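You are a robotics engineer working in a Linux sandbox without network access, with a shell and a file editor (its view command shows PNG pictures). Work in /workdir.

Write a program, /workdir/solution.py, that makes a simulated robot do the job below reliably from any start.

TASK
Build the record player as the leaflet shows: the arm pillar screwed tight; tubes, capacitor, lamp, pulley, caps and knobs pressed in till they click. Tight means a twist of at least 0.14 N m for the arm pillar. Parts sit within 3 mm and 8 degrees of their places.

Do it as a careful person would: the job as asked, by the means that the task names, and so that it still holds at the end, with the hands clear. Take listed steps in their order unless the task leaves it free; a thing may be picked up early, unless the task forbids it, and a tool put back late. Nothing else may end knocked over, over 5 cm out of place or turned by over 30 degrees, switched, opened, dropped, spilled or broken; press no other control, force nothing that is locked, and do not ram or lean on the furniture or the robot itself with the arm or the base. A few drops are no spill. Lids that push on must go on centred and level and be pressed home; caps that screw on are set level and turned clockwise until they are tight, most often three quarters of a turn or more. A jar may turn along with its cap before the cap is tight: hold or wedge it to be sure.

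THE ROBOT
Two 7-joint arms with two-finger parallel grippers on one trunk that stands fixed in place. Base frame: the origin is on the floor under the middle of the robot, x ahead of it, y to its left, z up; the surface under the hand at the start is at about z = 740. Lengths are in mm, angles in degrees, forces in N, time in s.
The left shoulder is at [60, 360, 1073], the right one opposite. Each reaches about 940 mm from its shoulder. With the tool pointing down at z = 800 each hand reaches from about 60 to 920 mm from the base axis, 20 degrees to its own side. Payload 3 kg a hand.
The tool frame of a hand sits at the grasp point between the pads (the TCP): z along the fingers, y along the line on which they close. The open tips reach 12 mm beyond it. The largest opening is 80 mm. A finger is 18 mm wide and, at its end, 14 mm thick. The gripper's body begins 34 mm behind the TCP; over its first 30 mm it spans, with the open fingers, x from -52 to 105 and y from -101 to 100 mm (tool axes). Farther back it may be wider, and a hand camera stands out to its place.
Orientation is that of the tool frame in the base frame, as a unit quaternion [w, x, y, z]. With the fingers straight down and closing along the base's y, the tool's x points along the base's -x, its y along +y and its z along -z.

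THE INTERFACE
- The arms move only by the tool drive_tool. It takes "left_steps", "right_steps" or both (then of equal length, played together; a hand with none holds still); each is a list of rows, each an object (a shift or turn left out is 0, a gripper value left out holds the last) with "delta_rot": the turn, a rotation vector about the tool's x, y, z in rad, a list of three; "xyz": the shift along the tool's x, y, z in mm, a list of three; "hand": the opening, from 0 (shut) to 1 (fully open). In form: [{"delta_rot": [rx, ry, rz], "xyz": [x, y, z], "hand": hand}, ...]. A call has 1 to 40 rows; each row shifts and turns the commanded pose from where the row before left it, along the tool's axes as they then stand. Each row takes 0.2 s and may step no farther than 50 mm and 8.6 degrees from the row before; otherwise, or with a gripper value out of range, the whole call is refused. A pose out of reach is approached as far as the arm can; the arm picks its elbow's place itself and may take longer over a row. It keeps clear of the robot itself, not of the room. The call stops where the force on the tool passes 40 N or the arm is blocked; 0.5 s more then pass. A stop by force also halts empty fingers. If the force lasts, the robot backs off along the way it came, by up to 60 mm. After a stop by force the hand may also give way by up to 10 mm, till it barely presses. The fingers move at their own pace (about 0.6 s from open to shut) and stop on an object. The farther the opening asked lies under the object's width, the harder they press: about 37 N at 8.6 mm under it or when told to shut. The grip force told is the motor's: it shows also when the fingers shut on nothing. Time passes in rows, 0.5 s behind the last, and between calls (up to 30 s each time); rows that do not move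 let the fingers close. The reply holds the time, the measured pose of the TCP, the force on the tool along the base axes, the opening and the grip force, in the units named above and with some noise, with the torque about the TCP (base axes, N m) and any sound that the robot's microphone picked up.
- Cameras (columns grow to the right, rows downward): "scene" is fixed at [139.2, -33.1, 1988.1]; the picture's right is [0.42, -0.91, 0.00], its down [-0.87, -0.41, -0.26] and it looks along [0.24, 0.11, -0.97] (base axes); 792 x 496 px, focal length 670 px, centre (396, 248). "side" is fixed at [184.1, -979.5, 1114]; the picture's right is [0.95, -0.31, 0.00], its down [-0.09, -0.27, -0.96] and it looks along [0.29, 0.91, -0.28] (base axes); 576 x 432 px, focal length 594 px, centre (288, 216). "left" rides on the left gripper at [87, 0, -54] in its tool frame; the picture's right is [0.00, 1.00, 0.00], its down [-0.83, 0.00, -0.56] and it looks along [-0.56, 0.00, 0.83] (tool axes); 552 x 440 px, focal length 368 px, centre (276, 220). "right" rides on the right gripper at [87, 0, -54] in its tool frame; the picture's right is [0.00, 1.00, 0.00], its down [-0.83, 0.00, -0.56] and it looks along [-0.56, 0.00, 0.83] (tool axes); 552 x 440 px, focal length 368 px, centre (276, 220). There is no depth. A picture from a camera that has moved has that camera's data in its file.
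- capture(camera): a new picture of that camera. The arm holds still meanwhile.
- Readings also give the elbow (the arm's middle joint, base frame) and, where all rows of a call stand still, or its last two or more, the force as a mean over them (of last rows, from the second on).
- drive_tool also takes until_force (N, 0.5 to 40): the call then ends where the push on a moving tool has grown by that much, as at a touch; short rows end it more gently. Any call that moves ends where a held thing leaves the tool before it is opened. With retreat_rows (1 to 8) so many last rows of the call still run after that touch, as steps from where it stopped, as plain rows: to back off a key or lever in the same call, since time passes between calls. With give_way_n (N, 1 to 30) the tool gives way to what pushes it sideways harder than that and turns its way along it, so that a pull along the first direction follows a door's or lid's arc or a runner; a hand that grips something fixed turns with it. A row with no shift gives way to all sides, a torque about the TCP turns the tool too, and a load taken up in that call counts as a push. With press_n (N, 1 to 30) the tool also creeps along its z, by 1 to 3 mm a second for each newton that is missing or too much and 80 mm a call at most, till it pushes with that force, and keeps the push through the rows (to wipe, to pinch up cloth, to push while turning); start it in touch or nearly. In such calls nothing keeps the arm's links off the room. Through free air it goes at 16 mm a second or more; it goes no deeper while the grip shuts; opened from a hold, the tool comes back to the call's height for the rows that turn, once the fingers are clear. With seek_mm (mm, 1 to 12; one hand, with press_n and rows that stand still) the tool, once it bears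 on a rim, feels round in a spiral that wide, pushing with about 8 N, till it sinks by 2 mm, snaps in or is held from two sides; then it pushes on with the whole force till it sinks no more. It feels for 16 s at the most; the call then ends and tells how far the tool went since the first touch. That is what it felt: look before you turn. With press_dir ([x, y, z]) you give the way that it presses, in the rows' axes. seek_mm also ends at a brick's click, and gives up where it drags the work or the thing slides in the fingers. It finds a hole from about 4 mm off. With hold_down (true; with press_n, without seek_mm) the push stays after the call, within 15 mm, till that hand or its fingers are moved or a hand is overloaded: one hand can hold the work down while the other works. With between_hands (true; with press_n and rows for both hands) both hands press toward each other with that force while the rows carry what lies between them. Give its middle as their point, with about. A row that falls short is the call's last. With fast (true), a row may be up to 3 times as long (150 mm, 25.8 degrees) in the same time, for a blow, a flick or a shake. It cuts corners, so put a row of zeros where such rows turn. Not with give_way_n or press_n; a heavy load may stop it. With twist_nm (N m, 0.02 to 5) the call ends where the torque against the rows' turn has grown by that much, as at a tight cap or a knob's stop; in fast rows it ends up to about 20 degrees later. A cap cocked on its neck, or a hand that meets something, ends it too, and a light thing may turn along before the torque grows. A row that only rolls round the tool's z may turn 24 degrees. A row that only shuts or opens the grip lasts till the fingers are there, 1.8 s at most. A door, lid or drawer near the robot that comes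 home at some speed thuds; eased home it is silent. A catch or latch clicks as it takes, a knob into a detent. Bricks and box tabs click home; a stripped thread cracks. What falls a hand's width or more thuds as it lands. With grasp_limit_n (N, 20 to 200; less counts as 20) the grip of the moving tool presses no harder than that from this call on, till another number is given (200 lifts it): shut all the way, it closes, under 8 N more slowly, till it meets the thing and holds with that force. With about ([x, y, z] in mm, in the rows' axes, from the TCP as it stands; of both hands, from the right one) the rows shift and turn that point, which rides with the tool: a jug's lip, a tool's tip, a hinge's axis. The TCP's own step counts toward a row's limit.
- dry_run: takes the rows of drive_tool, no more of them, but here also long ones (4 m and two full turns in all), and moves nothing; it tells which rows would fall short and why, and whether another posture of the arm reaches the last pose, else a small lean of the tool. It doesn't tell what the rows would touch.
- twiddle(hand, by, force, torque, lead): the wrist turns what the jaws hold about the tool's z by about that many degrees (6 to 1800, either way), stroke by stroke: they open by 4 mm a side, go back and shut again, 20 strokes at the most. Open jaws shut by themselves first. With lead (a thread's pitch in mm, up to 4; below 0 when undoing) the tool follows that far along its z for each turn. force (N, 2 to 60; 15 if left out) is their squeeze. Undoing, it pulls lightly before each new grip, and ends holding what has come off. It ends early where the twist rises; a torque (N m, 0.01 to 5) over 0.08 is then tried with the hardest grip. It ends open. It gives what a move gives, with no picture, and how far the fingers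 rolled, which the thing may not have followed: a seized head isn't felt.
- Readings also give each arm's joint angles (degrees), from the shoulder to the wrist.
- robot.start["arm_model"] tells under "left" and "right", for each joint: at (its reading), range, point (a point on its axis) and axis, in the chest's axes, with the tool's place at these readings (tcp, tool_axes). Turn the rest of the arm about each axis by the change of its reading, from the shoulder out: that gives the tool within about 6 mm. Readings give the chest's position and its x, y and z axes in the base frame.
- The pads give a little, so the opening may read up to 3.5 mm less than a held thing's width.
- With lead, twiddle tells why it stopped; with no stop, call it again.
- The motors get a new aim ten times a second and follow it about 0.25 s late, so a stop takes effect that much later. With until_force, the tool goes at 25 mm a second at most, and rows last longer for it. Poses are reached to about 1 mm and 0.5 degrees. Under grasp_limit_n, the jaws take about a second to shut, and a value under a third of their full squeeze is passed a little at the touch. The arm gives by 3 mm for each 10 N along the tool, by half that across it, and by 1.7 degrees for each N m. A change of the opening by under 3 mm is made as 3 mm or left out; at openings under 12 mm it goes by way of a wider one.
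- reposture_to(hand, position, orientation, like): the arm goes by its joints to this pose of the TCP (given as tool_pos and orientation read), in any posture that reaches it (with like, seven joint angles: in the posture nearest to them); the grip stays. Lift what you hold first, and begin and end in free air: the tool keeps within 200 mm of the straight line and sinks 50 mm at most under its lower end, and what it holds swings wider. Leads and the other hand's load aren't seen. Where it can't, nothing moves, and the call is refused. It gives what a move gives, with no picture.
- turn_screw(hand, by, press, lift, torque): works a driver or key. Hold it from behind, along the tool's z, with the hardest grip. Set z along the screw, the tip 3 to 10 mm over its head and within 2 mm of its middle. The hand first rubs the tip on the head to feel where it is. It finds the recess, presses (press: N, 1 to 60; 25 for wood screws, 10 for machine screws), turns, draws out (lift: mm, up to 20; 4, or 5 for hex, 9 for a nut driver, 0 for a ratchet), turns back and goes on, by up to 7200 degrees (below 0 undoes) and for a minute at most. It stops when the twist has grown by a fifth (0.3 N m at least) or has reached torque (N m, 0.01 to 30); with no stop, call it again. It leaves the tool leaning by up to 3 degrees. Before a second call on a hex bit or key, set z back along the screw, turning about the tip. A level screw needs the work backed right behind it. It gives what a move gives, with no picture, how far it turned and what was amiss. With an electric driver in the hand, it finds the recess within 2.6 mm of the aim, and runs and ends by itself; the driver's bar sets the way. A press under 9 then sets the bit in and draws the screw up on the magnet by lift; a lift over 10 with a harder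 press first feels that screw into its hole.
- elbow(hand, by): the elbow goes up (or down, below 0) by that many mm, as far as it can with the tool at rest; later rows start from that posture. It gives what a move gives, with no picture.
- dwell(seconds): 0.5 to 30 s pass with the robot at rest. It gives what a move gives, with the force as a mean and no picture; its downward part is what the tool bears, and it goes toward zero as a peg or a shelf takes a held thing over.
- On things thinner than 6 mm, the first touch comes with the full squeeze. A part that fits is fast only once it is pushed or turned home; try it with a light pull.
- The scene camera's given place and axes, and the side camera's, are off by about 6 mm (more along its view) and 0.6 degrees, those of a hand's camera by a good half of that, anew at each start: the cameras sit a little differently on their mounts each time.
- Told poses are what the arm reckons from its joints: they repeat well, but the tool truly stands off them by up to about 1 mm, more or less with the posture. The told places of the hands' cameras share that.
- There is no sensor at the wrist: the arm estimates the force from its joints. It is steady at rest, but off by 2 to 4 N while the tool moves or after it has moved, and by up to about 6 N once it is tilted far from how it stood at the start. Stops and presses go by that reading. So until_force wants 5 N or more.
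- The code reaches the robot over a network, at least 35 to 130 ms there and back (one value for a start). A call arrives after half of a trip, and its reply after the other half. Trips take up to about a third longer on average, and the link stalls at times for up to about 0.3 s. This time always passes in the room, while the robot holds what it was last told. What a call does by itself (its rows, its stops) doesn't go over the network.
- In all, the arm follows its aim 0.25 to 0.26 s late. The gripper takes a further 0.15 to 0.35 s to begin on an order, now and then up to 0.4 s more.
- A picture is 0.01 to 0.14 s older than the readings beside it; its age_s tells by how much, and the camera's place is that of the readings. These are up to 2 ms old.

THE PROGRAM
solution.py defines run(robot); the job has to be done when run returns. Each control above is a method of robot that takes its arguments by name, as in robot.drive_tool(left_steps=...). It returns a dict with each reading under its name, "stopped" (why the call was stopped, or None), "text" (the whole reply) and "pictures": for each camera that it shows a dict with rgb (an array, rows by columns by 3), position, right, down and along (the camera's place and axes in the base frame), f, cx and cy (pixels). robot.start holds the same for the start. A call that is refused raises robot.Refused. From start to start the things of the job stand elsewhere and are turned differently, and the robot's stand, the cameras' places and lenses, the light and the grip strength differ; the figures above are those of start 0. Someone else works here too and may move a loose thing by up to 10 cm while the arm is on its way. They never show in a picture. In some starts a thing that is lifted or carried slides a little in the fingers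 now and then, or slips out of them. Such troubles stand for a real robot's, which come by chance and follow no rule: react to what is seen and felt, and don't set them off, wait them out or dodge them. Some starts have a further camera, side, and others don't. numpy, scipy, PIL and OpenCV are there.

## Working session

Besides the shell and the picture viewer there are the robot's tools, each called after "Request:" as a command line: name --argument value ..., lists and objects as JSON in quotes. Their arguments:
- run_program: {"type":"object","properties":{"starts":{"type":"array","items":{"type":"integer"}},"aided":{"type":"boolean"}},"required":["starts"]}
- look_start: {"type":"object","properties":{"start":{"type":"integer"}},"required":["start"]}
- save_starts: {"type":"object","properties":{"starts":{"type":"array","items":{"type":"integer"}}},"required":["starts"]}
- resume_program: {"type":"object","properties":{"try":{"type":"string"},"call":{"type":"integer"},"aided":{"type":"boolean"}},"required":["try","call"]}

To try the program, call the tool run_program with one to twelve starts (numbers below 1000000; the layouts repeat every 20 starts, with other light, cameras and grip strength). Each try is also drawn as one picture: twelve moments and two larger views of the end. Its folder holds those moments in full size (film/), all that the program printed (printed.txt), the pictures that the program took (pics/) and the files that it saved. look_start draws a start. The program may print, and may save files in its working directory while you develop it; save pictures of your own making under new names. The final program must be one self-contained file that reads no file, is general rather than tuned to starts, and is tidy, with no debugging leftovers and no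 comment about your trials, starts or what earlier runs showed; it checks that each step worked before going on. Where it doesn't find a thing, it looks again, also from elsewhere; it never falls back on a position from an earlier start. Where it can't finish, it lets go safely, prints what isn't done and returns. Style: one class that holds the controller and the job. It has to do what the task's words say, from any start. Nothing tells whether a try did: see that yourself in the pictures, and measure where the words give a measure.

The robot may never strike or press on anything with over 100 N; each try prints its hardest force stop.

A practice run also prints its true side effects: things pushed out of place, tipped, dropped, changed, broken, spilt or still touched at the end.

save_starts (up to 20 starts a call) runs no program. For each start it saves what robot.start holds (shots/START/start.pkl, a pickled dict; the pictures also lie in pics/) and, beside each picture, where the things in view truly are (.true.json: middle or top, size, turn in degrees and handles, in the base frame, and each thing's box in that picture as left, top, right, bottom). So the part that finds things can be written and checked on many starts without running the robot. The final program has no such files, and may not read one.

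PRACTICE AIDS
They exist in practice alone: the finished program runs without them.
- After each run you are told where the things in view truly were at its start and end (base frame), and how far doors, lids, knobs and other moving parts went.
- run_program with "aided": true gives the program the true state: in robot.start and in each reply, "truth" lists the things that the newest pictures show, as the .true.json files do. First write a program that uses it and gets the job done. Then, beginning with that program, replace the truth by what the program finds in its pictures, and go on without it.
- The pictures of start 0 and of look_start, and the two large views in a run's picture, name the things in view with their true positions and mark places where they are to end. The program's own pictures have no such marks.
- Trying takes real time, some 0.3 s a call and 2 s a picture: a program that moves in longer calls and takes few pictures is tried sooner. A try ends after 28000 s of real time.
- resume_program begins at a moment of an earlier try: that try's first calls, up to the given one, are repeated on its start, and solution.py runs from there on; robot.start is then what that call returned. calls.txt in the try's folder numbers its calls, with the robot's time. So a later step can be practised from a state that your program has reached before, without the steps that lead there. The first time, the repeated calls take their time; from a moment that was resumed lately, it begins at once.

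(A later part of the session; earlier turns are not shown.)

```bash
cd /workdir; cat src/00_head.py src/10_models.py src/12_robot.py
```

```text
"""Builds the record player of the leaflet with two arms and their hand cameras.

Every thing is modelled by a few rods and boxes. The same models serve to find the things in
pictures (by fitting their edges) and to choose grasps and paths that touch nothing else.
Lengths are in mm; angles are in degrees unless they are joint angles or rotation vectors.
"""
import math
from collections import Counter
from copy import copy
from functools import cache
from itertools import product
from types import SimpleNamespace as Record

import cv2
import numpy as np
from scipy import ndimage
from scipy.optimize import least_squares
from scipy.spatial.transform import Rotation

UP = np.array([0.0, 0.0, 1.0])
TOOL_DOWN = np.diag([-1.0, 1.0, -1.0])

# Colours as they look from above in neutral light.
WHITE = (225, 225, 225)
GREY = (105, 105, 100)
BEIGE = (186, 181, 158)
CREAM = (191, 184, 155)
PAPER = (190, 180, 165)
WINE = (135, 55, 55)
SOCKET = (62, 46, 44)
FOIL = (190, 190, 190)
STEEL = (150, 152, 148)
CHROME = (140, 141, 136)
SILVER = (175, 177, 178)
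GLASS = (106, 110, 106)
BLACK = (42, 42, 41)
COAL = (54, 54, 54)
SLATE = (66, 67, 69)
MAT = (53, 60, 63)
BRASS = (152, 122, 48)
COPPER = (135, 88, 52)
COIL = (138, 103, 52)
BROWN = (98, 71, 56)
RED = (152, 57, 56)
BLUE = (66, 92, 145)
GREEN = (66, 128, 78)


def rod(z0, z1, radius, colour, top_radius=None, hole=0.0, at=(0.0, 0.0)):
    """An upright cylinder or cone, possibly bored."""
    top_radius = radius if top_radius is None else top_radius
    at, widest = np.array(at, float), max(radius, top_radius)
    return Record(round=True, z0=z0, z1=z1, r0=radius, r1=top_radius, hole=hole, at=at,
                  low=np.r_[at - widest, z0], high=np.r_[at + widest, z1], colour=np.log(colour))


def cap(radius, height, bevel, bore, colour):
    """A cylinder with a bevelled top, bored from below."""
    return [rod(0, height - bevel, radius, colour, hole=bore), rod(height - bevel, height, radius, colour, radius - 0.75 * bevel)]


def box(xs, ys, zs, colour):
    low, high = np.array([xs, ys, zs], float).T
    return Record(round=False, low=low, high=high, colour=np.log(colour))


def fence(at, inner, wall, height, colour):
    """Four walls round a rectangular seat of the given inner half sizes."""
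    (x, y), (a, b) = at, inner
    return [box((x - a - wall, x + a + wall), sorted((y + s * b, y + s * (b + wall))), (0, height), colour)
            for s in (-1, 1)] + \
           [box(sorted((x + s * a, x + s * (a + wall))), (y - b, y + b), (0, height), colour) for s in (-1, 1)]


def turn(axis, degrees):
    return Rotation.from_euler(axis, degrees, degrees=True).as_matrix()


def spin(vector):
    return Rotation.from_rotvec(vector).as_matrix()


def rotvec(matrix):
    return Rotation.from_matrix(matrix).as_rotvec()


def unit(vector):
    return vector / np.maximum(np.linalg.norm(vector, axis=-1, keepdims=True), 1e-9)


DECK_HALF = (121.0, 166.0)
DECK_HEIGHT = 62.0
PIN = (150, 148, 140)


def pin(at, radius, height, foot=0.0):
    """A steel pin with a tapered tip."""
    return [rod(foot, height - 4, radius, PIN, at=at), rod(height - 4, height, radius, PIN, 0.6 * radius, at=at)]


# The chassis, about the middle of its top: x to its back, y to its left.
DECK = [
    box((-121, 121), (-166, 166), (-0.3, 0), BEIGE), box((-121, 121), (-166, 166), (-DECK_HEIGHT, -0.3), WINE),
    rod(0, 8, 15.3, SOCKET, hole=10, at=(96.5, 140.4)), rod(0, 8, 15.3, SOCKET, hole=10, at=(96.5, 90.3)),
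    rod(0, 7, 17.8, SOCKET, hole=12.6, at=(96.5, 36.1)), rod(0, 6, 11.8, SOCKET, hole=6.8, at=(36.2, -60.1)),
    *fence((92.2, -28), (17.9, 21), 2.4, 6.4, PIN), *fence((-50, -122.1), (7.9, 7.9), 3.2, 10, SOCKET),
    *pin((-23.9, 68), 4, 57.5), *pin((-3.05, 28.3), 2.5, 15), rod(0, 3.6, 7, PIN, at=(-23.9, 7.5)),
    *pin((-23.9, 7.5), 2.9, 20.3, 3.6), *pin((-10, -60.1), 3, 14.5), *pin((-56, -60.1), 3, 14.5),
    *pin((-100.1, -60.1), 3, 14.5), rod(0, 14.3, 3.4, PIN, at=(62.6, -121.9))]

# The leaflet's board, about the middle of its lower edge, with z up along it.
LEAFLET_HALF = 211.0
LEAFLET_LEAN = 31.0
LEAFLET = [box((0, 2), (-LEAFLET_HALF, LEAFLET_HALF), (0, 305), PAPER)]

# What lies beyond the table's edges, about the chassis: nothing is sought there, and the arms keep out of it.
SURROUNDINGS = [box((480, 1500), (-1500, 1500), (-800, 1200), GREY), box((-1000, -239), (-1500, 1500), (-800, 1 - DECK_HEIGHT), GREY),
                *[box((-1000, 1500), sorted((740 * side, 1500 * side)), (-800, 1200), GREY) for side in (-1, 1)]]

# Costs by which grasps are chosen: of one that only does for shifting a part, and of laying a part down on the way.
SHAKY, RELAY = 6.0, 5.0


def grip(width, z0, z1, at=(0.0, 0.0), yaws=(0,), cost=0.0):
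    """An upright stretch of a part that the pads can hold, and the headings from which they can."""
    return [Record(width=width, z0=z0, z1=z1, at=np.r_[at, 0.0], yaw=yaw, cost=cost) for yaw in yaws]


def kind(shape, keys, grips=None, lies=None, symmetry=0):
    """A kind of part, about the middle of its underside as it is to stand.

    keys: colour, place and radius of its most telling patches. lies: tilt and height of the origin
    if it comes lying on its side. symmetry: how many ways round it looks alike (0: it is round).
    """
    grips = grips or grip(2 * shape[0].r0, shape[0].z0, shape[0].z1)
    return Record(shape=shape, keys=keys, grips=grips, lies=lies, symmetry=symmetry)


KINDS = {
    "platter": kind([rod(0, 19, 87.5, STEEL), rod(19, 19.2, 85.5, MAT), rod(19, 39.7, 19, STEEL, hole=4.5),
                     *[rod(19.2, 19.3, 30.2 + 9.6 * k, STEEL, hole=27.8 + 9.6 * k) for k in range(6)]],
                    [(STEEL, (0, 0, 35), 18)], grip(38, 20, 39)),
    "tone arm": kind([box((-6, 6), (-132, -10), (1.7, 11), CREAM), rod(0, 11.1, 12, CREAM, hole=3.7),
                      box((-6, 6), (10, 50), (1.8, 7), CREAM), *pin((0, 40), 3, 26.2, 7),
                      box((-10, 10), (-167.3, -132), (0, 13.6), CREAM), box((-5, 5), (-163, -139.5), (13.6, 14.3), BRASS)],
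                     [(BRASS, (0, -151, 14), 6)],
                     grip(12, 1.7, 11, (0, -65), (90, 270)) + grip(12, 1.7, 11, (0, -30), (90, 270), 1.0)
                     + grip(6, 8, 22, (0, 40), range(0, 360, 20), SHAKY), symmetry=1),
    "transformer": kind([box((-19.9, 19.9), (-16.9, 16.9), (0, 4), STEEL), box((-19.9, 19.9), (-7.9, 7.9), (4, 39.5), SLATE),
                         box((-10.1, 10.1), (-16.5, 16.5), (6, 32.1), COIL)], [(SLATE, (0, 0, 30), 14)],
                        grip(39.8, 6, 39, yaws=[90]) + grip(34, 8, 30, cost=0.5), symmetry=2),
    "capacitor": kind([rod(0, 3, 10, COAL, 11.7), rod(3, 10, 11.7, COAL), rod(10, 55.2, 15.8, BLUE), rod(55.2, 57.2, 13.4, FOIL)],
                      [(BLUE, (0, 0, 33), 17)], grip(31.6, 12, 54), (90, 16.0)),
    "idler wheel": kind([rod(0, 10, 20.6, BLACK, hole=14.1), rod(0, 10.1, 14.1, STEEL, hole=3.5)], [(STEEL, (0, 0, 10), 12)]),
    "tube": kind([rod(0, 9.8, 8.9, GREY), rod(9.8, 25.6, 15.2, COAL), rod(25.6, 61, 13.1, GLASS), rod(61, 73, 13.1, GLASS, 6)],
                 [(COAL, (0, 0, 18), 11), (GLASS, (0, 0, 50), 14)], grip(26.6, 26, 59) + grip(30.4, 10, 25.5), (94, 17.3)),
    "arm pillar": kind([*cap(13.4, 35.9, 1.8, 0, CHROME), rod(35.9, 36, 12.05, SILVER), *pin((0, 0), 2.85, 60, 36)],
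                       [(STEEL, (0, 0, 18), 13)], lies=(90, 13.3)),
    "spindle cap": kind(cap(15.9, 15.9, 1.7, 4.6, RED), [(RED, (0, 0, 10), 15)]),
    "speed knob": kind(cap(13.5, 17.8, 2.3, 3.6, BROWN), [(BROWN, (0, 0, 12), 13)]),
    "control knob": kind(cap(11.55, 18.5, 2.4, 3.6, CREAM), [(CREAM, (0, 0, 15), 11)]),
    "bearing": kind([rod(0, 20.9, 10.9, COPPER, hole=4.8)], [(COPPER, (0, 0, 14), 11)]),
    "pivot cap": kind(cap(10.65, 17, 1.5, 3.5, BRASS), [(BRASS, (0, 0, 11), 11)]),
    "pulley": kind(cap(7.9, 17.8, 1.3, 3.1, BRASS), [(BRASS, (0, 0, 11), 8)]),
    "lamp": kind([rod(0, 2.5, 4.6, STEEL, 6.1), rod(2.5, 6.6, 6.1, STEEL), rod(6.6, 15.3, 9, STEEL),
                  rod(15.3, 20.7, 7.8, GREEN, 6.8), rod(20.7, 23.2, 6.8, GREEN, 3.7)],
                 [(GREEN, (0, 0, 19), 5)], grip(18, 6.6, 15.3), (90, 9.0)),
    "arm rest": kind([box((-6.75, 6.75), (-6.75, 6.75), (0, 31.8), COAL), box((-13, 13), (-7, 7), (31.8, 35), COAL),
                      box((9, 13), (-7, 7), (35, 43.8), COAL), box((-13, -9), (-7, 7), (35, 43.8), COAL)],
                     [(COAL, (0, 0, 28), 11)], grip(14, 12, 35) + grip(26, 32, 43.5, yaws=[90], cost=0.5), symmetry=2),
    "counterweight": kind([rod(0, 14.3, 12, SLATE, hole=3.5)], [(COAL, (0, 0, 9), 11)]),
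}


def step(name, place, entry, yaw=0.0, clicks=False, screws=False, on="chassis", short=0.0, slack=1.8):
    """Where a part ends on the thing that carries it, and the height at which it first meets its pin or socket.

    short: how far above its place the fingers have to let it go, for want of room or of a firm base.
    slack: how far above its place it may be seen and still count as down.
    """
    return Record(name=name, place=np.array(place, float), lead=entry - place[2], yaw=yaw,
                  clicks=clicks, screws=screws, on=on, short=short, slack=slack)


# The leaflet's steps, in their order.
STEPS = [
    step("bearing", (-23.9, 68, 0), 57.5), step("pulley", (-3.05, 28.3, 0), 15, clicks=True),
    step("idler wheel", (-23.9, 7.5, 3.6), 20.3),
    step("platter", (-23.9, 68, 5), 57.5),
    step("spindle cap", (-23.9, 68, 45), 57.5, clicks=True),
    step("capacitor", (96.5, 36.1, 0), 7, clicks=True), step("tube", (96.5, 90.3, 0), 8, clicks=True),
    step("tube", (96.5, 140.4, 0), 8, clicks=True),
    step("lamp", (36.2, -60.1, 0), 6, clicks=True, short=3.5), step("transformer", (92.2, -28, 0), 6.4, 90),
    step("speed knob", (-10, -60.1, 0), 14.5, clicks=True), step("control knob", (-56, -60.1, 0), 14.5, clicks=True),
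    step("control knob", (-100.1, -60.1, 0), 14.5, clicks=True),
    step("arm pillar", (62.6, -121.9, 0), 14.3, screws=True, slack=2.5), step("arm rest", (-50, -122.1, 0), 10, 90),
    step("tone arm", (62.6, -121.9, 36), 60, -90, slack=2.5),
    step("counterweight", (0, 40, 8.5), 26, on="tone arm", short=1.0), step("pivot cap", (62.6, -121.9, 48.3), 60, clicks=True)]

# The pitch of the pillar's thread, and the twist (N m) to which it is tightened: safely above the 0.14 asked for.
THREAD, TWIST = 1.25, 0.25

# How well pictures agree with a part: enough to try no other place or pose, to need no closer look,
# to go on believing in it, and to think that it may be there.
CERTAIN, CLEAR, SURE, DOUBTFUL = 0.62, 0.5, 0.4, 0.32

# The share of a part's edges that have to show where its seat is, for it to count as being there.
THERE = 0.47


def mirrored(opening, pieces):
    """Boxes on both fingers; their y counts outward from the pad's face."""
    return [box(xs, sorted(side * (opening / 2 + y) for y in ys), zs, colour) for xs, ys, zs, colour in pieces for side in (-1, 1)]


# A finger as the hand's camera sees it (pad, plate and slanting stem), and the room that it takes.
STEM = [((-9, 9), (8.2, 18), (-11, -6.8), WHITE), ((-9.5, 9.5), (10, 22), (-17, -11), WHITE),
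        ((-10.5, 10.5), (12, 26), (-36, -17), WHITE)]
FINGER_SEEN = [((-7.5, 9.1), (-0.4, 9.3), (-6.5, 9.05), BLACK), ((-7, 9), (9.3, 14.4), (-6.8, 9.05), WHITE)] + STEM
TIP = 12.0


def fingertip(inward=0.0, around=0.0):
    """The room that a fingertip takes, with some more toward the other finger and round its edges."""
    return [((-9 - around, 9 + around), (-inward, 14.5), (-6.8 - around, TIP + around), BLACK)]


# The gripper's body, the box on its back, the camera with its stalk, and the wrist.
HAND = [box((-17.5, 17.5), (-103, 103), (-60, -34), STEEL), box((-31, 31), (-103, 103), (-104, -60), STEEL),
        box((-52, -28), (-17, 17), (-82, -46.5), STEEL), box((84, 95), (-14, 14), (-56, -50), BLACK),
        box((74, 100), (-14, 14), (-62, -56), BLACK), box((74, 107), (-14, 14), (-81, -63), BLACK),
        box((30, 76), (-10, 10), (-95, -66), BLACK),
        rod(-175, -104, 46, STEEL), box((-25, 25), (40, 93), (-155, -113), STEEL)]

# Balls round the arm: the joint whose point they hang on, whose axis they lie along, how far, and their radii.
ARM_BALLS = [(6, 6, 90, 52), (6, 6, 125, 52), (4, 5, 0, 62), (4, 5, 55, 58), (4, 5, -55, 58),
             (4, 4, 90, 85), (4, 4, 180, 80), (4, 4, 270, 72), (3, 3, 0, 100)]

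NEAT_POSTURE = np.radians([0, 20, 0, 110, 0, 55, 0])

# How high the hand waits above a grasp for its first and second look, and the room beside each pad.
HOVER, NEAR = 85.0, 30.0
GAP = 3.0

# The cost of passing anything with less than a margin beside and a height above it: margin, height, cost.
FINGER_ROOM = [(1, 0.7, np.inf), (2, 0.7, 2.5), (3, 1.2, 0.8), (5, 0.7, 0.6), (8, 0.7, 0.3)]
HAND_ROOM = [(2, 2.0, np.inf), (3, 3.0, 1.5), (5, 5.0, 1.0), (8, 8.0, 0.6), (12, 12.0, 0.3)]

# Steps of a row (mm) for carrying a part, for going where something might stand, and for meeting what does.
CARRYING, CAUTIOUS, GENTLE = 12.0, 2.4, 1.0

# How far a carried part and its hand keep from everything.
LEEWAY = 16.0

# How far the arm gives (mm for each N) along the tool's axes.
GIVE = np.array([0.15, 0.15, 0.3])

# How many moves and recoveries a step may take before it is given up; a time when nothing could even be tried counts for more.
TRIES = 32


class Trouble(Exception):
    """A step didn't go as planned."""


class RecordPlayerBuilder:
    def __init__(self, robot):
        self.robot, self.heard = robot, ""
        self.arms = [self.read_arm("left", 1), self.read_arm("right", -1)]
        self.absorb(robot.start)
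        for arm in self.arms:
            arm.camera = self.read_camera(arm)
            arm.rest = self.postures(arm, np.array([[330.0, 500.0 * arm.sign, 1260.0]]), turn("y", 10)[None] @ TOOL_DOWN)[0][0]
        self.columns = [Record(shape=[rod(-400, 90, 100, STEEL)], p=arm.points[0], R=np.eye(3)) for arm in self.arms]
        self.table = 740.0
        self.deck = self.leaflet = None
        self.surroundings, self.loose, self.built, self.ghosts = [], [], [], []
        self.attempt = self.mishap = None
        self.failures, self.doubts = [], []
        self.hand_skin = self.skin(HAND, 6.0)

    def things(self, but=None):
        known = [self.deck, self.leaflet] + self.loose + self.built
        return [thing for thing in known if thing is not None and thing is not but]
```

```bash
cd /workdir; cat src/20_vision.py; cat src/45_look.py
```

```text
    # ------------------------------------------------------------------ models in pictures

    @staticmethod
    def cast_solid(solid, eye, rays):
        """Where rays from the eye first meet a solid: distances (inf for a miss) and normals."""
        rays = np.where(np.abs(rays) < 1e-9, 1e-9, rays)
        if not solid.round:
            one, other = (solid.low - eye) / rays, (solid.high - eye) / rays
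            entry = np.minimum(one, other)
            depth = entry.max(1)
            depth[(depth > np.maximum(one, other).min(1)) | (depth < 0)] = np.inf
            return depth, -np.sign(rays) * np.eye(3)[entry.argmax(1)]
        start, flat = eye[:2] - solid.at, rays[:, :2]
        taper = (solid.r1 - solid.r0) / (solid.z1 - solid.z0)
        height, radius = (solid.z1, solid.r1) if eye[2] > solid.z0 else (solid.z0, solid.r0)
        depth = (height - eye[2]) / rays[:, 2]
        off = np.hypot(*(start + depth[:, None] * flat).T)
        depth[(off > radius) | (off < solid.hole) | (depth < 0)] = np.inf
        normal = np.outer(-np.sign(rays[:, 2]), UP)
        walls = [(solid.r0, taper, 1)] + ([(solid.hole, 0.0, -1)] if solid.hole else [])
        for radius, slope, side in walls:
            level = radius + slope * (eye[2] - solid.z0)
            a = (flat ** 2).sum(1) - (slope * rays[:, 2]) ** 2 + 1e-12
            b = flat @ start - level * slope * rays[:, 2]
            square = b * b - a * (start @ start - level * level)
            t = (-b - side * np.sqrt(np.maximum(square, 0))) / a
            z = eye[2] + t * rays[:, 2]
            hit = (square > 0) & (t > 0) & (t < depth) & (z >= solid.z0) & (z <= solid.z1)
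            depth[hit] = t[hit]
            normal[hit, :2] = side * unit(start + t[hit, None] * flat[hit])
            normal[hit, 2] = -slope
        return depth, unit(normal)

    @staticmethod
    def may_hit(low, high, eye, rays):
        """Which rays pass through the ball round a box."""
        towards = (low + high) / 2 - eye
        return towards @ towards - np.maximum(rays @ towards, 0) ** 2 < (high - low) @ (high - low) / 4 + 1

    def cast(self, view, pixels, things):
        """What pixels should show: depth, log colour and the index of the thing (-1 for the table)."""
        rays = self.rays(view, pixels)
        depth = (self.table - view.p[2]) / np.minimum(rays[:, 2], -1e-6)
        colour = np.tile(np.log(GREY), (len(rays), 1))
        index = np.full(len(rays), -1)
        for number, thing in enumerate(things):
            eye, local = (view.p - thing.p) @ thing.R, rays @ thing.R
            reached = np.flatnonzero(self.may_hit(*self.bounds(thing.shape), eye, local))
            for solid in thing.shape if len(reached) else ():
                near = reached[self.may_hit(solid.low, solid.high, eye, local[reached])]
                if len(near):
                    found, normal = self.cast_solid(solid, eye, local[near])
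                    first = found < depth[near]
                    near = near[first]
                    shade = np.log(0.6 + 0.4 * np.maximum(normal[first] @ thing.R[2], -0.3))
                    depth[near], index[near] = found[first], number
                    colour[near] = solid.colour + shade[:, None]
        return depth, colour, index

    @staticmethod
    def bounds(shape):
        return np.min([solid.low for solid in shape], 0), np.max([solid.high for solid in shape], 0)

    def middle(self, part):
        return part.p + part.R @ np.mean(self.bounds(part.shape), 0)

    @staticmethod
    def rays(view, pixels):
        return unit(np.c_[(pixels - view.centre) / view.f, np.ones(len(pixels))] @ view.R.T)

    @staticmethod
    def project(view, points):
        local = (points - view.p) @ view.R
        return view.centre + view.f * local[..., :2] / np.maximum(local[..., 2:], 1.0)

    @staticmethod
    def in_frame(view, pixels, border=0):
        size = np.array(view.rgb.shape[1::-1]) - 1
        return ((pixels >= border) & (pixels <= size - border)).all(-1)

    @staticmethod
    def sample(image, pixels):
        grid = np.asarray(pixels, np.float32)
        return cv2.remap(image, grid.reshape(len(grid), -1, 2), None, cv2.INTER_LINEAR,
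                         borderMode=cv2.BORDER_REPLICATE).reshape(grid.shape[:-1] + image.shape[2:])

    @staticmethod
    def slopes(view):
        """How the picture's colours change along its rows and down its columns, relative to their brightness."""
        blurred = cv2.GaussianBlur(view.rgb, (0, 0), 0.8)
        return [cv2.Sobel(blurred, -1, *order, scale=0.25) / (view.smooth + np.float32(8)) for order in ((1, 0), (0, 1))]

    @staticmethod
    def outline(shape, eye, step):
        """Points and tangents along a shape's edges and along its contours as seen from the eye."""
        points, tangents, lines = [], [], []
        for s in shape:
            if not s.round:
                for axis in range(3):
                    for corner in np.ndindex(2, 2):
                        start = np.where(np.insert(corner, axis, 0), s.high, s.low)
                        lines.append((start, np.where(np.arange(3) == axis, s.high, start)))
                continue
            for z, r in ((s.z0, s.r0), (s.z1, s.r1), (s.z0, s.hole), (s.z1, s.hole)):
                if r:
                    angle = np.linspace(0, 2 * np.pi, max(8, int(2 * np.pi * r / step)), endpoint=False)
                    cos, sin = np.cos(angle), np.sin(angle)
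                    points.append(np.c_[s.at[0] + r * cos, s.at[1] + r * sin, np.full(len(cos), z)])
                    tangents.append(np.c_[-sin, cos, 0 * cos])
            away = eye[:2] - s.at
            level = (s.r0 + (s.r1 - s.r0) * (eye[2] - s.z0) / (s.z1 - s.z0)) / (np.hypot(*away) + 1e-9)
            for side in (-1, 1) if abs(level) < 1 else ():
                angle = math.atan2(away[1], away[0]) + side * math.acos(level)
                out = np.array([math.cos(angle), math.sin(angle)])
                lines.append((np.r_[s.at + s.r0 * out, s.z0], np.r_[s.at + s.r1 * out, s.z1]))
        for start, end in lines:
            count = int(np.linalg.norm(end - start) / step + 0.5)
            if count:
                points.append(start + np.outer((np.arange(count) + 0.5) / count, end - start))
                tangents.append(np.tile(unit(end - start), (count, 1)))
        return np.vstack(points), np.vstack(tangents)

    def edges(self, view, thing, others, spacing=3.0):
        """The thing's visible edges: points, pixels, normals and the colour step across each."""
        eye = (view.p - thing.p) @ thing.R
        low, high = self.bounds(thing.shape)
        step = spacing * np.linalg.norm(eye - (low + high) / 2) / view.f
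        local, tangents = self.outline(thing.shape, eye, step)
        points = local @ thing.R.T + thing.p
        pixels = self.project(view, points)
        along = unit(self.project(view, points + 0.1 * tangents @ thing.R.T) - pixels)
        normals = np.c_[-along[:, 1], along[:, 0]]
        keep = np.flatnonzero(self.in_frame(view, pixels, 3))
        probes = pixels[keep] + np.array([0, 0.7, -0.7])[:, None, None] * normals[keep]
        depth, colour, index = self.cast(view, probes.reshape(-1, 2), [thing] + others)
        colour, index = colour.reshape(3, -1, 3), index.reshape(3, -1)
        contrast = colour[1] - colour[2]
        plain = np.linalg.norm(contrast, axis=1) > 0.4
        faint = ~plain & (index[1] != index[2])
        contrast[faint] = 1.0
        seen = depth[:len(keep)] > np.linalg.norm(points[keep] - view.p, axis=1) - 1.0
        seen &= (plain | faint) & (index[1:] == 0).any(0)
        keep = keep[seen]
        return Record(index=keep, points=points[keep], pixels=pixels[keep], normals=normals[keep],
                      contrast=unit(contrast[seen]), faint=faint[seen])

    @staticmethod
    def response(gradient, edges):
        """How strongly colour gradients (edge, trial, colour) agree with the edges' expected steps."""
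        strength = np.einsum("ntc,nc->nt", gradient, edges.contrast)
        return np.where(edges.faint[:, None], 0.7 * np.abs(strength), strength)

    def match(self, view, edges, reach):
        """For each model edge, the offset of the picture's edge along its normal, and its strength."""
        offsets = np.arange(-reach - 0.5, reach + 0.6, 0.5)
        line = edges.pixels[:, None] + offsets[:, None] * edges.normals[:, None]
        half = 0.6 * edges.normals[:, None]
        ahead, behind = self.sample(view.rgb, line + half), self.sample(view.rgb, line - half)
        mean = self.sample(view.smooth, edges.pixels)[:, None] + 8.0
        strength = self.response((ahead - behind) / mean, edges)
        middle = strength[:, 1:-1]
        peak = (middle >= strength[:, :-2]) & (middle > strength[:, 2:])
        merit = peak * np.sqrt(np.clip(middle, 0, 0.6)) * np.exp(-0.5 * (offsets[1:-1] / reach) ** 2)
        best, rows = merit.argmax(1) + 1, np.arange(len(line))
        before, top, after = (strength[rows, best + k] for k in (-1, 0, 1))
        shift = 0.25 * (before - after) / np.minimum(before - 2 * top + after, -1e-6)
        top = np.minimum(top, np.where(edges.faint, 0.13, 1.0)) * (merit.max(1) > 0)
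        return offsets[best] + np.clip(shift, -0.25, 0.25), top

    def mismatch(self, view, thing, others, reach):
        """The offsets and strengths of a thing's edges, and how they change as it shifts and turns."""
        edges = self.edges(view, thing, others)
        if not len(edges.pixels):
            return np.zeros(0), np.zeros(0), np.zeros((0, 3)), np.zeros((0, 3))
        local = (edges.points - view.p) @ view.R
        slant = (edges.normals * local[:, :2]).sum(1) / local[:, 2]
        push = np.c_[edges.normals, -slant] * view.f / local[:, 2:] @ view.R.T
        return *self.match(view, edges, reach), push, edges.points

    @staticmethod
    def solve(rows, offset, strength, reach, sofar):
        """The step that best removes the offsets, heedless of stray ones, and the share of edges that then fit."""
        trust, step = np.clip((strength - 0.05) / 0.25, 0, 1), np.zeros(len(sofar))
        for width in reach * np.array([1, 0.6, 0.4, 0.3, 0.3]):
            weight = trust / (1 + ((offset - rows @ step) / width) ** 2) ** 2
            step = np.linalg.solve(rows.T @ (rows * weight[:, None]) + np.eye(len(step)), rows.T @ (weight * offset) - sofar)
        fits = np.clip(strength / 0.15, 0, 1) * (np.abs(offset - rows @ step) < 1.2)
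        return step, float(fits.sum() / max(len(fits), 1))

    def fit(self, views, thing, others, freedom, reaches=(6, 3, 2, 1.5), axes=np.eye(3), pivot=None):
        """Moves the thing till its edges lie on those of the pictures; gives the share that do.

        freedom: how far it may be expected to shift (mm) and turn (degrees) along each of the axes.
        """
        basis = np.kron(np.eye(2), axes) * np.r_[freedom[:3], np.radians(freedom[3:])]
        pivot = thing.p if pivot is None else pivot
        total, share = np.zeros(6), 0.0
        for reach in reaches:
            found = [self.mismatch(view, thing, others + [view.fingers], reach) for view in views]
            offset, strength, push, points = map(np.concatenate, zip(*found))
            step, share = self.solve(np.c_[push, np.cross(points - pivot, push)] @ basis, offset, strength, reach, total)
            total += step
            shift, rotation = (basis @ step)[:3], spin((basis @ step)[3:])
            thing.p, thing.R, pivot = pivot + shift + rotation @ (thing.p - pivot), rotation @ thing.R, pivot + shift
        return share


    # ------------------------------------------------------------------ looking

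    def read_camera(self, arm):
        """Where the hand's camera is said to sit in the tool's frame."""
        picture = self.robot.start["pictures"][arm.side]
        axes = Rotation.from_matrix(np.array([picture["right"], picture["down"], picture["along"]]).T).as_matrix()
        return Record(p=(picture["position"] - arm.p) @ arm.R, R=arm.R.T @ axes)

    def look(self, arm):
        """Takes a picture with the arm's camera, once the arm has come to rest."""
        self.pause(arm, 2)
        reply = self.robot.capture(camera=arm.side)
        self.keep(arm, reply)  #D
        return self.view_of(arm, reply["pictures"][arm.side])

    def view_of(self, arm, picture):
        rgb = picture["rgb"].astype(np.float32)
        view = Record(arm=arm, rgb=rgb, smooth=cv2.GaussianBlur(picture["rgb"], (0, 0), 1.5),
                      f=picture["f"], centre=np.array([picture["cx"], picture["cy"]]) - 0.5,
                      fingers=Record(shape=mirrored(arm.width, FINGER_SEEN), p=arm.p, R=arm.R))
        self.mount(view)
        return view

    @staticmethod
    def mount(view):
        """Puts a view's camera on the hand, as well as its place there is known."""
        tool, camera = view.fingers, view.arm.camera
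        view.p, view.R = tool.p + tool.R @ camera.p, tool.R @ camera.R

    def look_from(self, arm, q):
        self.travel(arm, q)
        return self.look(arm)

    def survey(self, shift=0):
        """Pictures of the whole table from high above; with a shift, from other places."""
        views = []
        for arm in self.arms:
            for x, y, tilt, yaw in ((420, 470, 32, 0), (570, 470, 12, 0), (540, 150, 12, -15), (420, 150, 32, -15)):
                R = turn("z", (yaw + shift / 3) * arm.sign) @ turn("y", tilt) @ TOOL_DOWN
                p = np.array([x, (y - shift) * arm.sign, self.table + 410]) - R @ arm.camera.p
                views.append(self.look_from(arm, self.postures(arm, p[None], R[None])[0][0]))
        return views

    def look_at(self, target, distance, yaw=None, slant=0.0, arms=None):
        """Pictures of a point (one, or none if it can't be had) from the nearest clear pose to the wished one.

        yaw is the heading of the camera's view, slant how far it looks ahead instead of straight down.
        """
        grid = np.stack(np.meshgrid(np.arange(-180, 180, 20.0), [-10, 0, 12, 24, 34, 46], [1, 1.3]), -1).reshape(-1, 3)
        R = turn("z", grid[:, :1]) @ turn("y", 34 - grid[:, 1:2]) @ TOOL_DOWN
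        wish = np.abs(grid[:, 1] - slant) / 20 + 3 * (grid[:, 2] - 1)
        if yaw is not None:
            wish += np.abs((grid[:, 0] - yaw + 180) % 360 - 180) / 25
        found = []
        for arm in arms or self.arms:
            eyes = target - distance * grid[:, 2:] * (R @ arm.camera.R[:, 2])
            q, cost = self.postures(arm, eyes - R @ arm.camera.p, R)
            cost += wish + np.linalg.norm(eyes - arm.p, axis=1) / 500
            found += [(cost[k], arm, q[k], eyes[k]) for k in np.flatnonzero(np.isfinite(cost))]
        for _, arm, q, eye in sorted(found, key=lambda item: item[0]):
            sight = np.linspace(eye, target, 40)[:-5]
            if self.distance(sight, self.things()).min() > 5 and self.path_gaps(arm, q[None], self.other(arm).rest)[0] > 30:
                return [self.look_from(arm, q)]
        return []

    def look_twice(self, target, distance, slant, yaw=None):
        """Pictures of a point from two sides."""
        views = self.look_at(target, distance, yaw, slant)
        for first in list(views):
            yaw = math.degrees(math.atan2(first.R[1, 2], first.R[0, 2]))
            views += self.look_at(target, distance, yaw - math.copysign(90, yaw), slant, [first.arm])
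        return views

    def scan(self, yaw=0.0, slant=0.0):
        """Pictures of the chassis and of the table all round it, near enough to tell the parts apart."""
        spots = [(170, 490), (0, 490), (-170, 490), (-170, 260), (0, 260), (170, 260), (170, 80), (-190, 80)]
        spots = [(x, y, -DECK_HEIGHT) for x, y in spots]
        if self.loose or self.built:
            spots += [(0, 80, DECK_HEIGHT), (340, 300, -DECK_HEIGHT), (340, 520, -DECK_HEIGHT)]
        return [view for arm in self.arms for spot in np.multiply(spots, [1, arm.sign, 1])
                for view in self.look_at(self.deck.p + self.deck.R @ spot, 280, yaw * arm.sign, slant, [arm])]

    def calibrate(self):
        """Finds how both cameras truly sit, and with that the chassis, from views of it all round."""
        places = []
        for arm in self.arms:
            target = self.deck.p + self.deck.R @ [20, 20 * arm.sign, 0]
            sides = ((0, 0, 270), (80, 34, 250), (-80, 34, 250), (-130 * arm.sign, 0, 230), (0, 34, 220))
            views = [view for yaw, slant, distance in sides for view in self.look_at(target, distance, yaw, slant, [arm])]
            places += self.adjust_camera(arm, views)
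        self.deck.p = np.mean([deck.p for deck in places], 0)
        self.deck.R = Rotation.from_matrix([deck.R for deck in places]).mean().as_matrix()
        self.deck.R = turn("z", np.degrees(rotvec(self.deck.R)[2]))
        self.table = self.deck.p[2] - DECK_HEIGHT
        self.surroundings = [Record(shape=SURROUNDINGS, p=self.deck.p, R=self.deck.R)]

    def adjust_camera(self, arm, views):
        """Sets the camera so that the chassis is level and alike in all views and the pads are in their place."""
        sights = []
        for view in views:
            deck = copy(self.deck)
            self.fit([view], deck, [], (4, 4, 4, 1, 1, 1), (16, 12, 8, 6))
            if self.fit([view], deck, [], (4, 4, 4, 1, 1, 1), (4, 3, 2, 1.5)) > 0.6:
                sights.append((view, (deck.p - view.p) @ view.R, view.R.T @ deck.R))
        if len(sights) < 3:
            raise Trouble("the chassis doesn't show well enough to set the camera by")
        told = arm.camera

        def misfit(x, pads):
            arm.camera = camera = Record(p=told.p + x[:3], R=told.R @ spin(np.radians(x[3:6])))
            errors = [x[:3] / 3, x[3:6] / 0.5]
            if pads:
                errors += [(camera.p + camera.R @ pads.p) / 0.15, [np.degrees(rotvec(camera.R @ pads.R)[2]) / 0.07]]
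            for view, p, R in sights:
                self.mount(view)
                errors += [(view.p + view.R @ p - self.deck.p - x[6:9]) / 0.5,
                           (np.degrees(rotvec(view.R @ R @ self.deck.R.T)) - x[9] * UP) / 0.1]
            return np.concatenate(errors)

        pads = None
        for _ in range(2):
            misfit(least_squares(misfit, np.zeros(10), loss="soft_l1", args=[pads]).x, pads)
            pads = pads or self.find_pads([view for view, _, _ in sights])
        return [Record(p=view.p + view.R @ p, R=view.R @ R) for view, p, R in sights]

    def find_pads(self, views):
        """The tool's pose in the camera's frame, by the outer edges of the pads, which all the views share."""
        view, tool = copy(views[0]), views[0].fingers
        view.rgb = np.mean([view.rgb for view in views], 0)
        view.smooth = cv2.GaussianBlur(view.rgb, (0, 0), 1.5)
        low, high = self.bounds(tool.shape[:2])
        pads = Record(shape=[box(*zip(low, high), BLACK)], p=tool.p, R=tool.R)
        gap = box(*zip(low + [-1, 8, -1], high + [1, -8, 1]), GREY)
        for reach in (14, 12, 9, 6, 4, 3, 2, 1.5):
            view.fingers = Record(shape=[gap] + tool.shape[4:], p=pads.p, R=pads.R)
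            self.fit([view], pads, [], (1, 1, 1, 0, 0, 0.3), (reach,), tool.R)
        return Record(p=(pads.p - view.p) @ view.R, R=view.R.T @ pads.R)
```

```bash
cd /workdir; cat src/30_find.py
```

```text
    # ------------------------------------------------------------------ finding things

    def mosaic(self, views, height, hidden):
        """A map of how far a level plane looks lighter and warmer than the table, 4 mm to the cell."""
        grid = np.stack(np.meshgrid(np.arange(150, 1200, 4.0), np.arange(-800, 800, 4.0), [height], indexing="ij"), -1)[:, :, 0]
        total, count = np.zeros(grid.shape[:2]), np.zeros(grid.shape[:2])
        for view in views:
            bare = self.expect(view, hidden)[1] < 0
            seen = np.log(view.rgb + 8)
            light, warm = seen.mean(2), seen[..., 0] - seen[..., 2]
            greyest = bare & (warm < np.percentile(warm[bare], 35)) & (light > np.percentile(light[bare], 15))
            pale = np.clip((light - np.median(light[greyest]) - 0.1) / 0.25, 0, 1)
            pale *= np.clip((warm - np.median(warm[greyest]) - 0.01) / 0.05, 0, 1)
            pixels = self.project(view, grid)
            shown = self.in_frame(view, pixels) & (self.sample(bare.astype(np.float32), pixels) > 0.99)
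            total += shown * self.sample(pale.astype(np.float32), pixels)
            count += shown
        return grid, ((total - count / 2) / np.maximum(count, 1)).astype(np.float32)

    def find_patches(self, views, middle, span, light, dark, yaws, hidden):
        """The turns and places round a middle at which one rectangle looks light and the rest of a larger one dark."""
        grid, pale = self.mosaic(views, middle[2], hidden)
        cells = np.stack(np.meshgrid(*[np.arange(-260, 261, 4.0)] * 2, [0.0], indexing="ij"), -1)[:, :, 0]
        scores = []
        for yaw in yaws:
            local = (cells @ turn("z", yaw))[..., :2]
            inner, outer = (((local >= low) & (local <= high)).all(-1) for low, high in (light, dark))
            kernel = inner / inner.sum() - (outer & ~inner) / (outer & ~inner).sum()
            scores.append(cv2.filter2D(pale, -1, kernel.astype(np.float32), borderType=cv2.BORDER_CONSTANT))
        best, turns = np.max(scores, 0), np.argmax(scores, 0)
        peaks = np.argwhere((best == ndimage.maximum_filter(best, 9)) & (np.abs(grid - middle)[..., :2] < span).all(-1))
        peaks = sorted(map(tuple, peaks), key=lambda cell: -best[cell])[:5]
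        return [(yaws[turns[cell]], grid[cell]) for cell in peaks]

    def find_deck(self, views):
        half = np.array(DECK_HALF)
        for yaw, place in self.find_patches(views, [600, 0, self.table + DECK_HEIGHT], (350, 500), (-half, half),
                                            (-half - 20, half + 20), range(-90, 90, 3), []):
            ways = [Record(name="chassis", shape=DECK, p=place, R=turn("z", yaw + more)) for more in (0, 180)]
            shown = [view for view in views if self.in_frame(view, self.project(view, place), -50)]
            shares = [np.mean([self.fit([view], copy(deck), [], (6, 6, 3, 0.3, 0.3, 2), (14, 10, 6, 3, 2)) for view in shown] or [0])
                      for deck in ways]
            if max(shares) > 0.5:
                deck = ways[int(np.argmax(shares))]
                self.fit(shown, deck, [], (6, 6, 2, 0, 0, 2), (10, 6, 4))
                return deck
        return None

    def find_leaflet(self, views):
        """The leaflet that leans behind the chassis."""
        half, found = LEAFLET_HALF, [(0.3, None)]
        for yaw, place in self.find_patches(views, self.deck.p + [260, 0, -DECK_HEIGHT], (130, 250), ((0, -half), (30, half)),
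                                            ((-25, -half - 30), (30, half + 30)), range(-30, 31, 2), [self.deck]):
            for aside in (0, -25, 25):
                R = turn("z", yaw)
                board = Record(name="leaflet", shape=LEAFLET, p=place + aside * R[:, 1], R=R @ turn("y", LEAFLET_LEAN))
                found.append((self.fit(views, board, [self.deck], (6, 15, 0.5, 0, 1, 2), (14, 10, 6, 3, 2), R), board))
        return max(found, key=lambda item: item[0])[1]

    def expect(self, view, things):
        """The picture that the known things and the fingers should give: log colours and indices."""
        height, width = view.rgb.shape[:2]
        pixels = np.stack(np.meshgrid(np.arange(1.5, width, 4), np.arange(1.5, height, 4)), -1)
        _, colour, index = self.cast(view, pixels.reshape(-1, 2), things + [view.fingers])
        colour, index = colour.reshape(*pixels.shape[:2], 3), index.reshape(pixels.shape[:2])
        return [cv2.resize(image.astype(np.float32), (width, height), interpolation=cv2.INTER_NEAREST) for image in (colour, index)]

    def balance(self, view, things):
        """Takes the light's strength and tint out of a picture, and marks what the known things don't or can't explain."""
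        seen, (expected, index) = np.log(view.rgb + 8), self.expect(view, things + self.surroundings)
        flat = cv2.erode((np.abs(cv2.Laplacian(expected[..., 0], -1)) < 1e-3).astype(np.uint8), np.ones((7, 7))) > 0
        bare = flat & ((index < 0) | np.isclose(expected[..., 0], math.log(BEIGE[0]), atol=0.01))
        gain = cv2.GaussianBlur(seen, (0, 0), 0.8) - expected
        local = np.median(gain[bare], 0) if bare.any() else np.zeros(3)
        for slack, size in ((0.3, 60), (0.15, 30), (0.1, 20)):
            weight = (bare * self.likeness(gain - local, np.zeros(3), 0.08, slack)).astype(np.float32)[::4, ::4, None] + 1e-4
            small = np.concatenate([(gain - local)[::4, ::4] * (weight - 1e-4), weight], 2).astype(np.float32)
            small = cv2.GaussianBlur(small, (0, 0), size / 4)
            local = local + cv2.resize(small[..., :3] / (small[..., 3:] + 0.01), seen.shape[1::-1])
        view.plain = (gain - local + expected).astype(np.float32)
        light = seen.mean(2)
        glints = cv2.GaussianBlur(np.clip(light - cv2.medianBlur(light, 5) - 0.08, 0, 0.2), (0, 0), 3) / 0.012
        mat = np.isclose(expected[..., 0], math.log(MAT[0]), atol=0.01).astype(np.uint8)
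        ringed = cv2.erode(cv2.dilate(mat, np.ones((15, 15))), np.ones((21, 21)))
        odd = bare * np.clip(1 - self.likeness(gain - local, np.zeros(3), 0.1, 0.22) + glints, 0, 1)
        view.odd = np.maximum(odd, 0.7 * ringed).astype(np.float32)

    @staticmethod
    def likeness(seen, colour, hue_slack=None, light_slack=0.4):
        """How alike log colours are, from 0 to 1."""
        gap = seen - colour
        light = gap.mean(-1)
        if hue_slack is None:
            hue_slack = 0.09 + 0.25 * np.linalg.norm(colour - colour.mean(-1, keepdims=True), axis=-1)
        return np.exp(-0.5 * (((gap - light[..., None]) ** 2).sum(-1) / hue_slack ** 2 + (light / light_slack) ** 2))

    def seeds(self, view, key, count=4):
        """Pixels at which a part's key patch may lie, each with its merit."""
        colour, _, radius = key
        size = radius * view.f / (view.p[2] - self.table) * max(-view.R[2, 2], 0.7)
        like = (view.odd * self.likeness(view.plain, np.log(colour))).astype(np.float32)
        blob = cv2.GaussianBlur(like, (0, 0), 0.6 * size) - 0.8 * cv2.GaussianBlur(like, (0, 0), 1.5 * size)
        rows, columns = np.nonzero((blob == ndimage.maximum_filter(blob, int(2 * size) | 1)) & (blob > 0.07))
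        return sorted(zip(blob[rows, columns], np.c_[columns, rows].astype(float)), key=lambda seed: -seed[0])[:count]

    def guesses(self, view, name, key, pixel, pose, others):
        """The likeliest places of a part in a resting pose (its axes and height) whose key patch lies near a pixel."""
        model, (lying, height) = KINDS[name], pose
        low, high = self.bounds(model.shape)
        step = min(12.0, 400 / np.linalg.norm(np.maximum(high - key[1], key[1] - low)))
        span = 360 if model.symmetry == 1 or abs(lying[2, 2]) < 0.99 else 180 if model.symmetry else 1
        scale = view.f / (view.p[2] - self.table)
        grain, reach = max(1.5, 0.8 * scale), (key[2] + 3) * scale
        shifts = np.stack(np.meshgrid(*[np.arange(-reach, reach + 0.1, grain)] * 2), -1).reshape(-1, 2)
        shifts = shifts[np.hypot(*shifts.T) < reach]
        others, slopes, found = others + [view.fingers], self.slopes(view), []
        spacing = max(4.0, 4 * scale, len(self.outline(model.shape, 300 * UP, 4 / scale)[0]) / 75)
        for yaw in np.arange(0, span, step):
            R = turn("z", yaw) @ lying
            patch = R @ key[1]

            def place(at):
                ray = self.rays(view, at[None])[0]
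                return view.p + ray * (height + patch[2] - view.p[2]) / min(ray[2], -0.1) - patch

            part = Record(name=name, shape=model.shape, R=R, p=place(pixel))
            edges = self.edges(view, part, others, spacing)
            if len(edges.pixels) > 8:
                spots = edges.pixels[:, None] + shifts
                gradient = sum(self.sample(slopes[k], spots) * edges.normals[:, None, k:k + 1] for k in (0, 1))
                score = np.clip(self.response(gradient, edges) / 0.3, -0.3, np.where(edges.faint, 0.5, 1)[:, None]).sum(0)
                best = np.argsort(-score)[:40]
                beside = (edges.pixels + np.array([2.5, -2.5])[:, None, None] * edges.normals).reshape(-1, 2)
                colours = self.cast(view, beside, [part] + others)[1]
                alike = self.likeness(self.sample(view.plain, beside[:, None] + shifts[best]), colours[:, None], None, 0.5).mean(0)
                score = score[best] / (len(spots) + 10) * alike
                part.p = place(pixel + shifts[best[score.argmax()]])
                found.append((score.max(), part))
        scores = np.array([score for score, _ in found])
        peaks = np.flatnonzero((scores >= np.roll(scores, 1)) & (scores >= np.roll(scores, -1)) & (scores > 0.15))
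        return [found[k][1] for k in peaks[np.argsort(-scores[peaks])][:2]]

    def colour_fit(self, view, part, others):
        """How much of the part is in view, how well its colours agree, and how bare it is round it."""
        low, high = self.bounds(part.shape)
        corners = np.array([np.where(corner, high, low) for corner in np.ndindex(2, 2, 2)])
        pixels = self.project(view, corners @ part.R.T + part.p)
        low, high = pixels.min(0), pixels.max(0)
        grid = np.stack(np.meshgrid(*np.linspace(1.1 * low - 0.1 * high, 1.1 * high - 0.1 * low, 32).T), -1).reshape(-1, 2)
        whole = self.cast(view, grid, [part])[2] == 0
        _, colour, index = self.cast(view, grid, [part] + others + [view.fingers])
        seen, framed = self.sample(view.plain, grid), self.in_frame(view, grid)
        inside = (index == 0) & framed
        ring = np.diff([ndimage.binary_dilation(whole.reshape(32, 32), iterations=k) for k in (1, 3)], axis=0).ravel()
        ring &= framed & (index != len(others) + 1)
        if not inside.any() or not ring.any():
            return 0.0, 0.0, 0.0
        return (inside.sum() / whole.sum(), self.likeness(seen[inside], colour[inside], None, 0.5).mean(),
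                self.likeness(seen[ring], colour[ring] - 0.1, 0.12, 0.35).mean())

    def showing(self, views, part, others, least):
        """The views in which at least this share of a part should be seen."""
        size = np.ptp(self.bounds(part.shape))
        views = [view for view in views if self.in_frame(view, self.project(view, part.p), -4 * size)]
        return [view for view in views if self.colour_fit(view, part, others)[0] > least]

    def judge(self, views, part, others, reaches=(4, 3, 2), freedom=(4, 4, 0, 0, 0, 8), least=0.5):
        """Fits a part to the pictures that show it; notes the share of its edges that fit, and how sure it is."""
        views, part.share, part.sure = self.showing(views, part, others, least), 0.0, 0.0
        if views:
            part.share = self.fit(views, part, others, freedom, reaches)
            _, colours, bare = np.mean([self.colour_fit(view, part, others) for view in views], 0)
            part.terms = part.share, colours, bare, len(views)  #D
            part.sure = part.share * math.sqrt(colours * bare)
        return part

    def polish(self, views, part, others, **options):
        """Tries poses near that of a resting part, and the part turned end for end; gives the surest."""
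        middle, aside = KINDS[part.name].keys[0][1], unit(np.cross(UP, part.R[:, 2] + 0.1 * part.R[:, 1]))
        nudges = [(0, 0, 0), (0, 3, 0), (0, -3, 0), (0, 0, 3), (0, 0, -3)]
        if abs(part.R[2, 2]) < 0.9:
            nudges += [(5, 2, 0), (-5, 2, 0), (5, -2, 0), (-5, -2, 0), (180, 0, 0), (180, 0, 4), (180, 0, -4)]
        tries = []
        for yaw, sideways, lengthways in nudges:
            new = copy(part)
            new.R = turn("z", yaw) @ part.R
            new.p = part.p + ((part.R - new.R) @ middle) * [1, 1, 0] + sideways * aside + lengthways * np.cross(aside, UP)
            tries.append(self.judge(views, new, others, (4, 3, 2, 2), **options))
        return max(tries, key=lambda new: new.sure + new.share / 4)

    @cache
    def resting_poses(self, name):
        """The ways in which a part can rest on a level top, the usual one first: its axes and its origin's height."""
        model = KINDS[name]
        points, (tilt, height) = self.skin(model.shape, np.ptp(self.bounds(model.shape)) / 40), model.lies or (0, 0.0)
        poses = [(turn("y", tilt), height)]
        for heading in range(0, 360 // model.symmetry if model.symmetry else 1, 90):
            ways = turn("y", np.arange(181.0)[:, None]) @ turn("z", heading)
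            heights = -(ways[:, 2] @ points.T).min(1)
            middles = heights + ways[:, 2] @ points.mean(0)
            for k in np.flatnonzero((middles == ndimage.minimum_filter(middles, 31, mode="mirror")) & (middles < 40)):
                if all(ways[k, 2] @ R[2] < 0.95 for R, _ in poses):
                    poses.append((ways[k], heights[k]))
        return poses

    @cache
    def leaning_poses(self, name):
        """Tilts all round, in which a fallen part may lie propped on something."""
        model, poses = KINDS[name], []
        points = self.skin(model.shape, np.ptp(self.bounds(model.shape)) / 10)
        for tilt in range(10, 180, 20):
            for heading in np.arange(0, 360 / model.symmetry if model.symmetry else 1, 22.5 / math.sin(math.radians(tilt))):
                R = turn("y", tilt) @ turn("z", heading)
                if np.ptp(points @ R[2]) < 95:
                    poses.append((R, -(points @ R[2]).min()))
        return poses

    def levels(self, view, pixel, others):
        """The heights of the tops on which something that shows at this pixel may lie."""
        ray = self.rays(view, pixel[None])[0]
        for top in [self.table] + [thing.p[2] + thing.shape[0].high[2] for thing in others if thing.name in ("chassis", "platter")]:
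            point = view.p + ray * (top + 10 - view.p[2]) / min(ray[2], -0.1)
            above, below = self.distance(np.array([point, point - 10 * UP]), others)
            if above > 0 and (top == self.table or below < 1) and self.distance(point - 10 * UP, self.surroundings) > 0:
                yield top

    def candidates(self, views, name, poses, others, wanted, leaning=False):
        """The places at which the pictures may show a part of this kind in one of the poses, the surest first."""
        found, freedom = [], (4, 4, 3, 6, 6, 8) if leaning else (4, 4, 0, 0, 0, 8)
        seeds = [(*seed, view, key) for view in views for key in KINDS[name].keys for seed in self.seeds(view, key)]
        for _, pixel, view, key in sorted(seeds, key=lambda seed: -seed[0])[:6 if leaning else 40]:
            certain = [part for part in found if part.sure > CERTAIN]
            if len(certain) >= wanted:
                break
            for pose in [(R, top + height) for top in self.levels(view, pixel, others + certain) for R, height in poses]:
                for part in self.guesses(view, name, key, pixel, pose, others):
                    if not any(self.alike(part, old) for old in found) and not self.overlap(part, certain):
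                        found.append(self.judge(views, part, others, freedom=freedom))
        best = []
        for part in sorted(found, key=lambda part: -part.sure):
            rivals = [other for other in best if other.R[2] @ part.R[2] > 0.95]
            if len(best) < 3 + min(len(poses), 5) and part.sure > SURE / 2 and not self.overlap(part, rivals):
                best.append(self.polish(views, part, others, freedom=freedom))
        for part in best:
            part.sure *= 0.82 if leaning else 1.0 if part.R[2] @ poses[0][0][2] > 0.95 else 0.92
        return sorted(best, key=lambda part: -part.sure)

    @staticmethod
    def alike(one, other):
        """Whether two poses of a part come to nearly the same."""
        symmetry, cosines = KINDS[one.name].symmetry, (one.R * other.R).sum(0)
        around = abs(cosines[0]) if symmetry == 2 else cosines[0] if symmetry else 1.0
        return np.linalg.norm(one.p - other.p) < 2.5 and min(around, cosines[2]) > 0.99

    def overlap(self, part, others):
        """Whether the part would share its room with one of the others."""
        core = np.array([np.mean(self.bounds([solid]), 0) for solid in part.shape]) @ part.R.T + part.p
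        return bool(others) and self.distance(core, others).min() < 0.5

    def missing(self):
        """The names of the parts that aren't accounted for."""
        known = self.things() + [arm.load for arm in self.arms if arm.load]
        return Counter(step.name for step in STEPS) - Counter(thing.name for thing in known)

    def forget(self, part):
        self.loose = [other for other in self.loose if other is not part]

    def take_stock(self, views, fallen=True):
        """Forgets the loose parts that the pictures don't bear out, and looks in them for all that are missing."""
        for view in views:
            self.balance(view, self.things())
        for part in self.loose:
            others = self.things(but=part)
            if self.showing(views, part, others, 0.8):
                seen = self.judge(views, copy(part), others)
                if seen.sure < SURE and seen.share < 0.75:
                    self.log('refuted', part.name, part.p, seen.sure, seen.share)  #D
                    self.forget(part)
        for view in views if self.missing() else ():
            self.balance(view, self.things())
        found = []
        for name in filter(self.missing().get, KINDS):
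            poses = self.resting_poses(name)[:None if fallen else 1]
            found += self.candidates(views, name, poses, self.things(), self.missing()[name])
            self.accept(found, CERTAIN)
            if fallen and name in self.missing():
                found += self.candidates(views, name, self.leaning_poses(name), self.things(), 1, leaning=True)
        self.accept(found, DOUBTFUL)
        self.log('stock', len(views), 'missing', list(self.missing()))  #D

    def accept(self, found, least):
        """Takes the surest candidates for the missing parts; where one has proved false before, only a clear one."""
        for part in sorted(found, key=lambda part: -part.sure):
            bar = CLEAR if self.overlap(part, [ghost for ghost in self.ghosts if ghost.name == part.name]) else 0.0
            if part.name in self.missing() and part.sure > max(least, bar) and not self.overlap(part, self.things()):
                self.loose.append(part)
                self.log('found', part.name, part.p, part.R[2], part.sure)  #D
```

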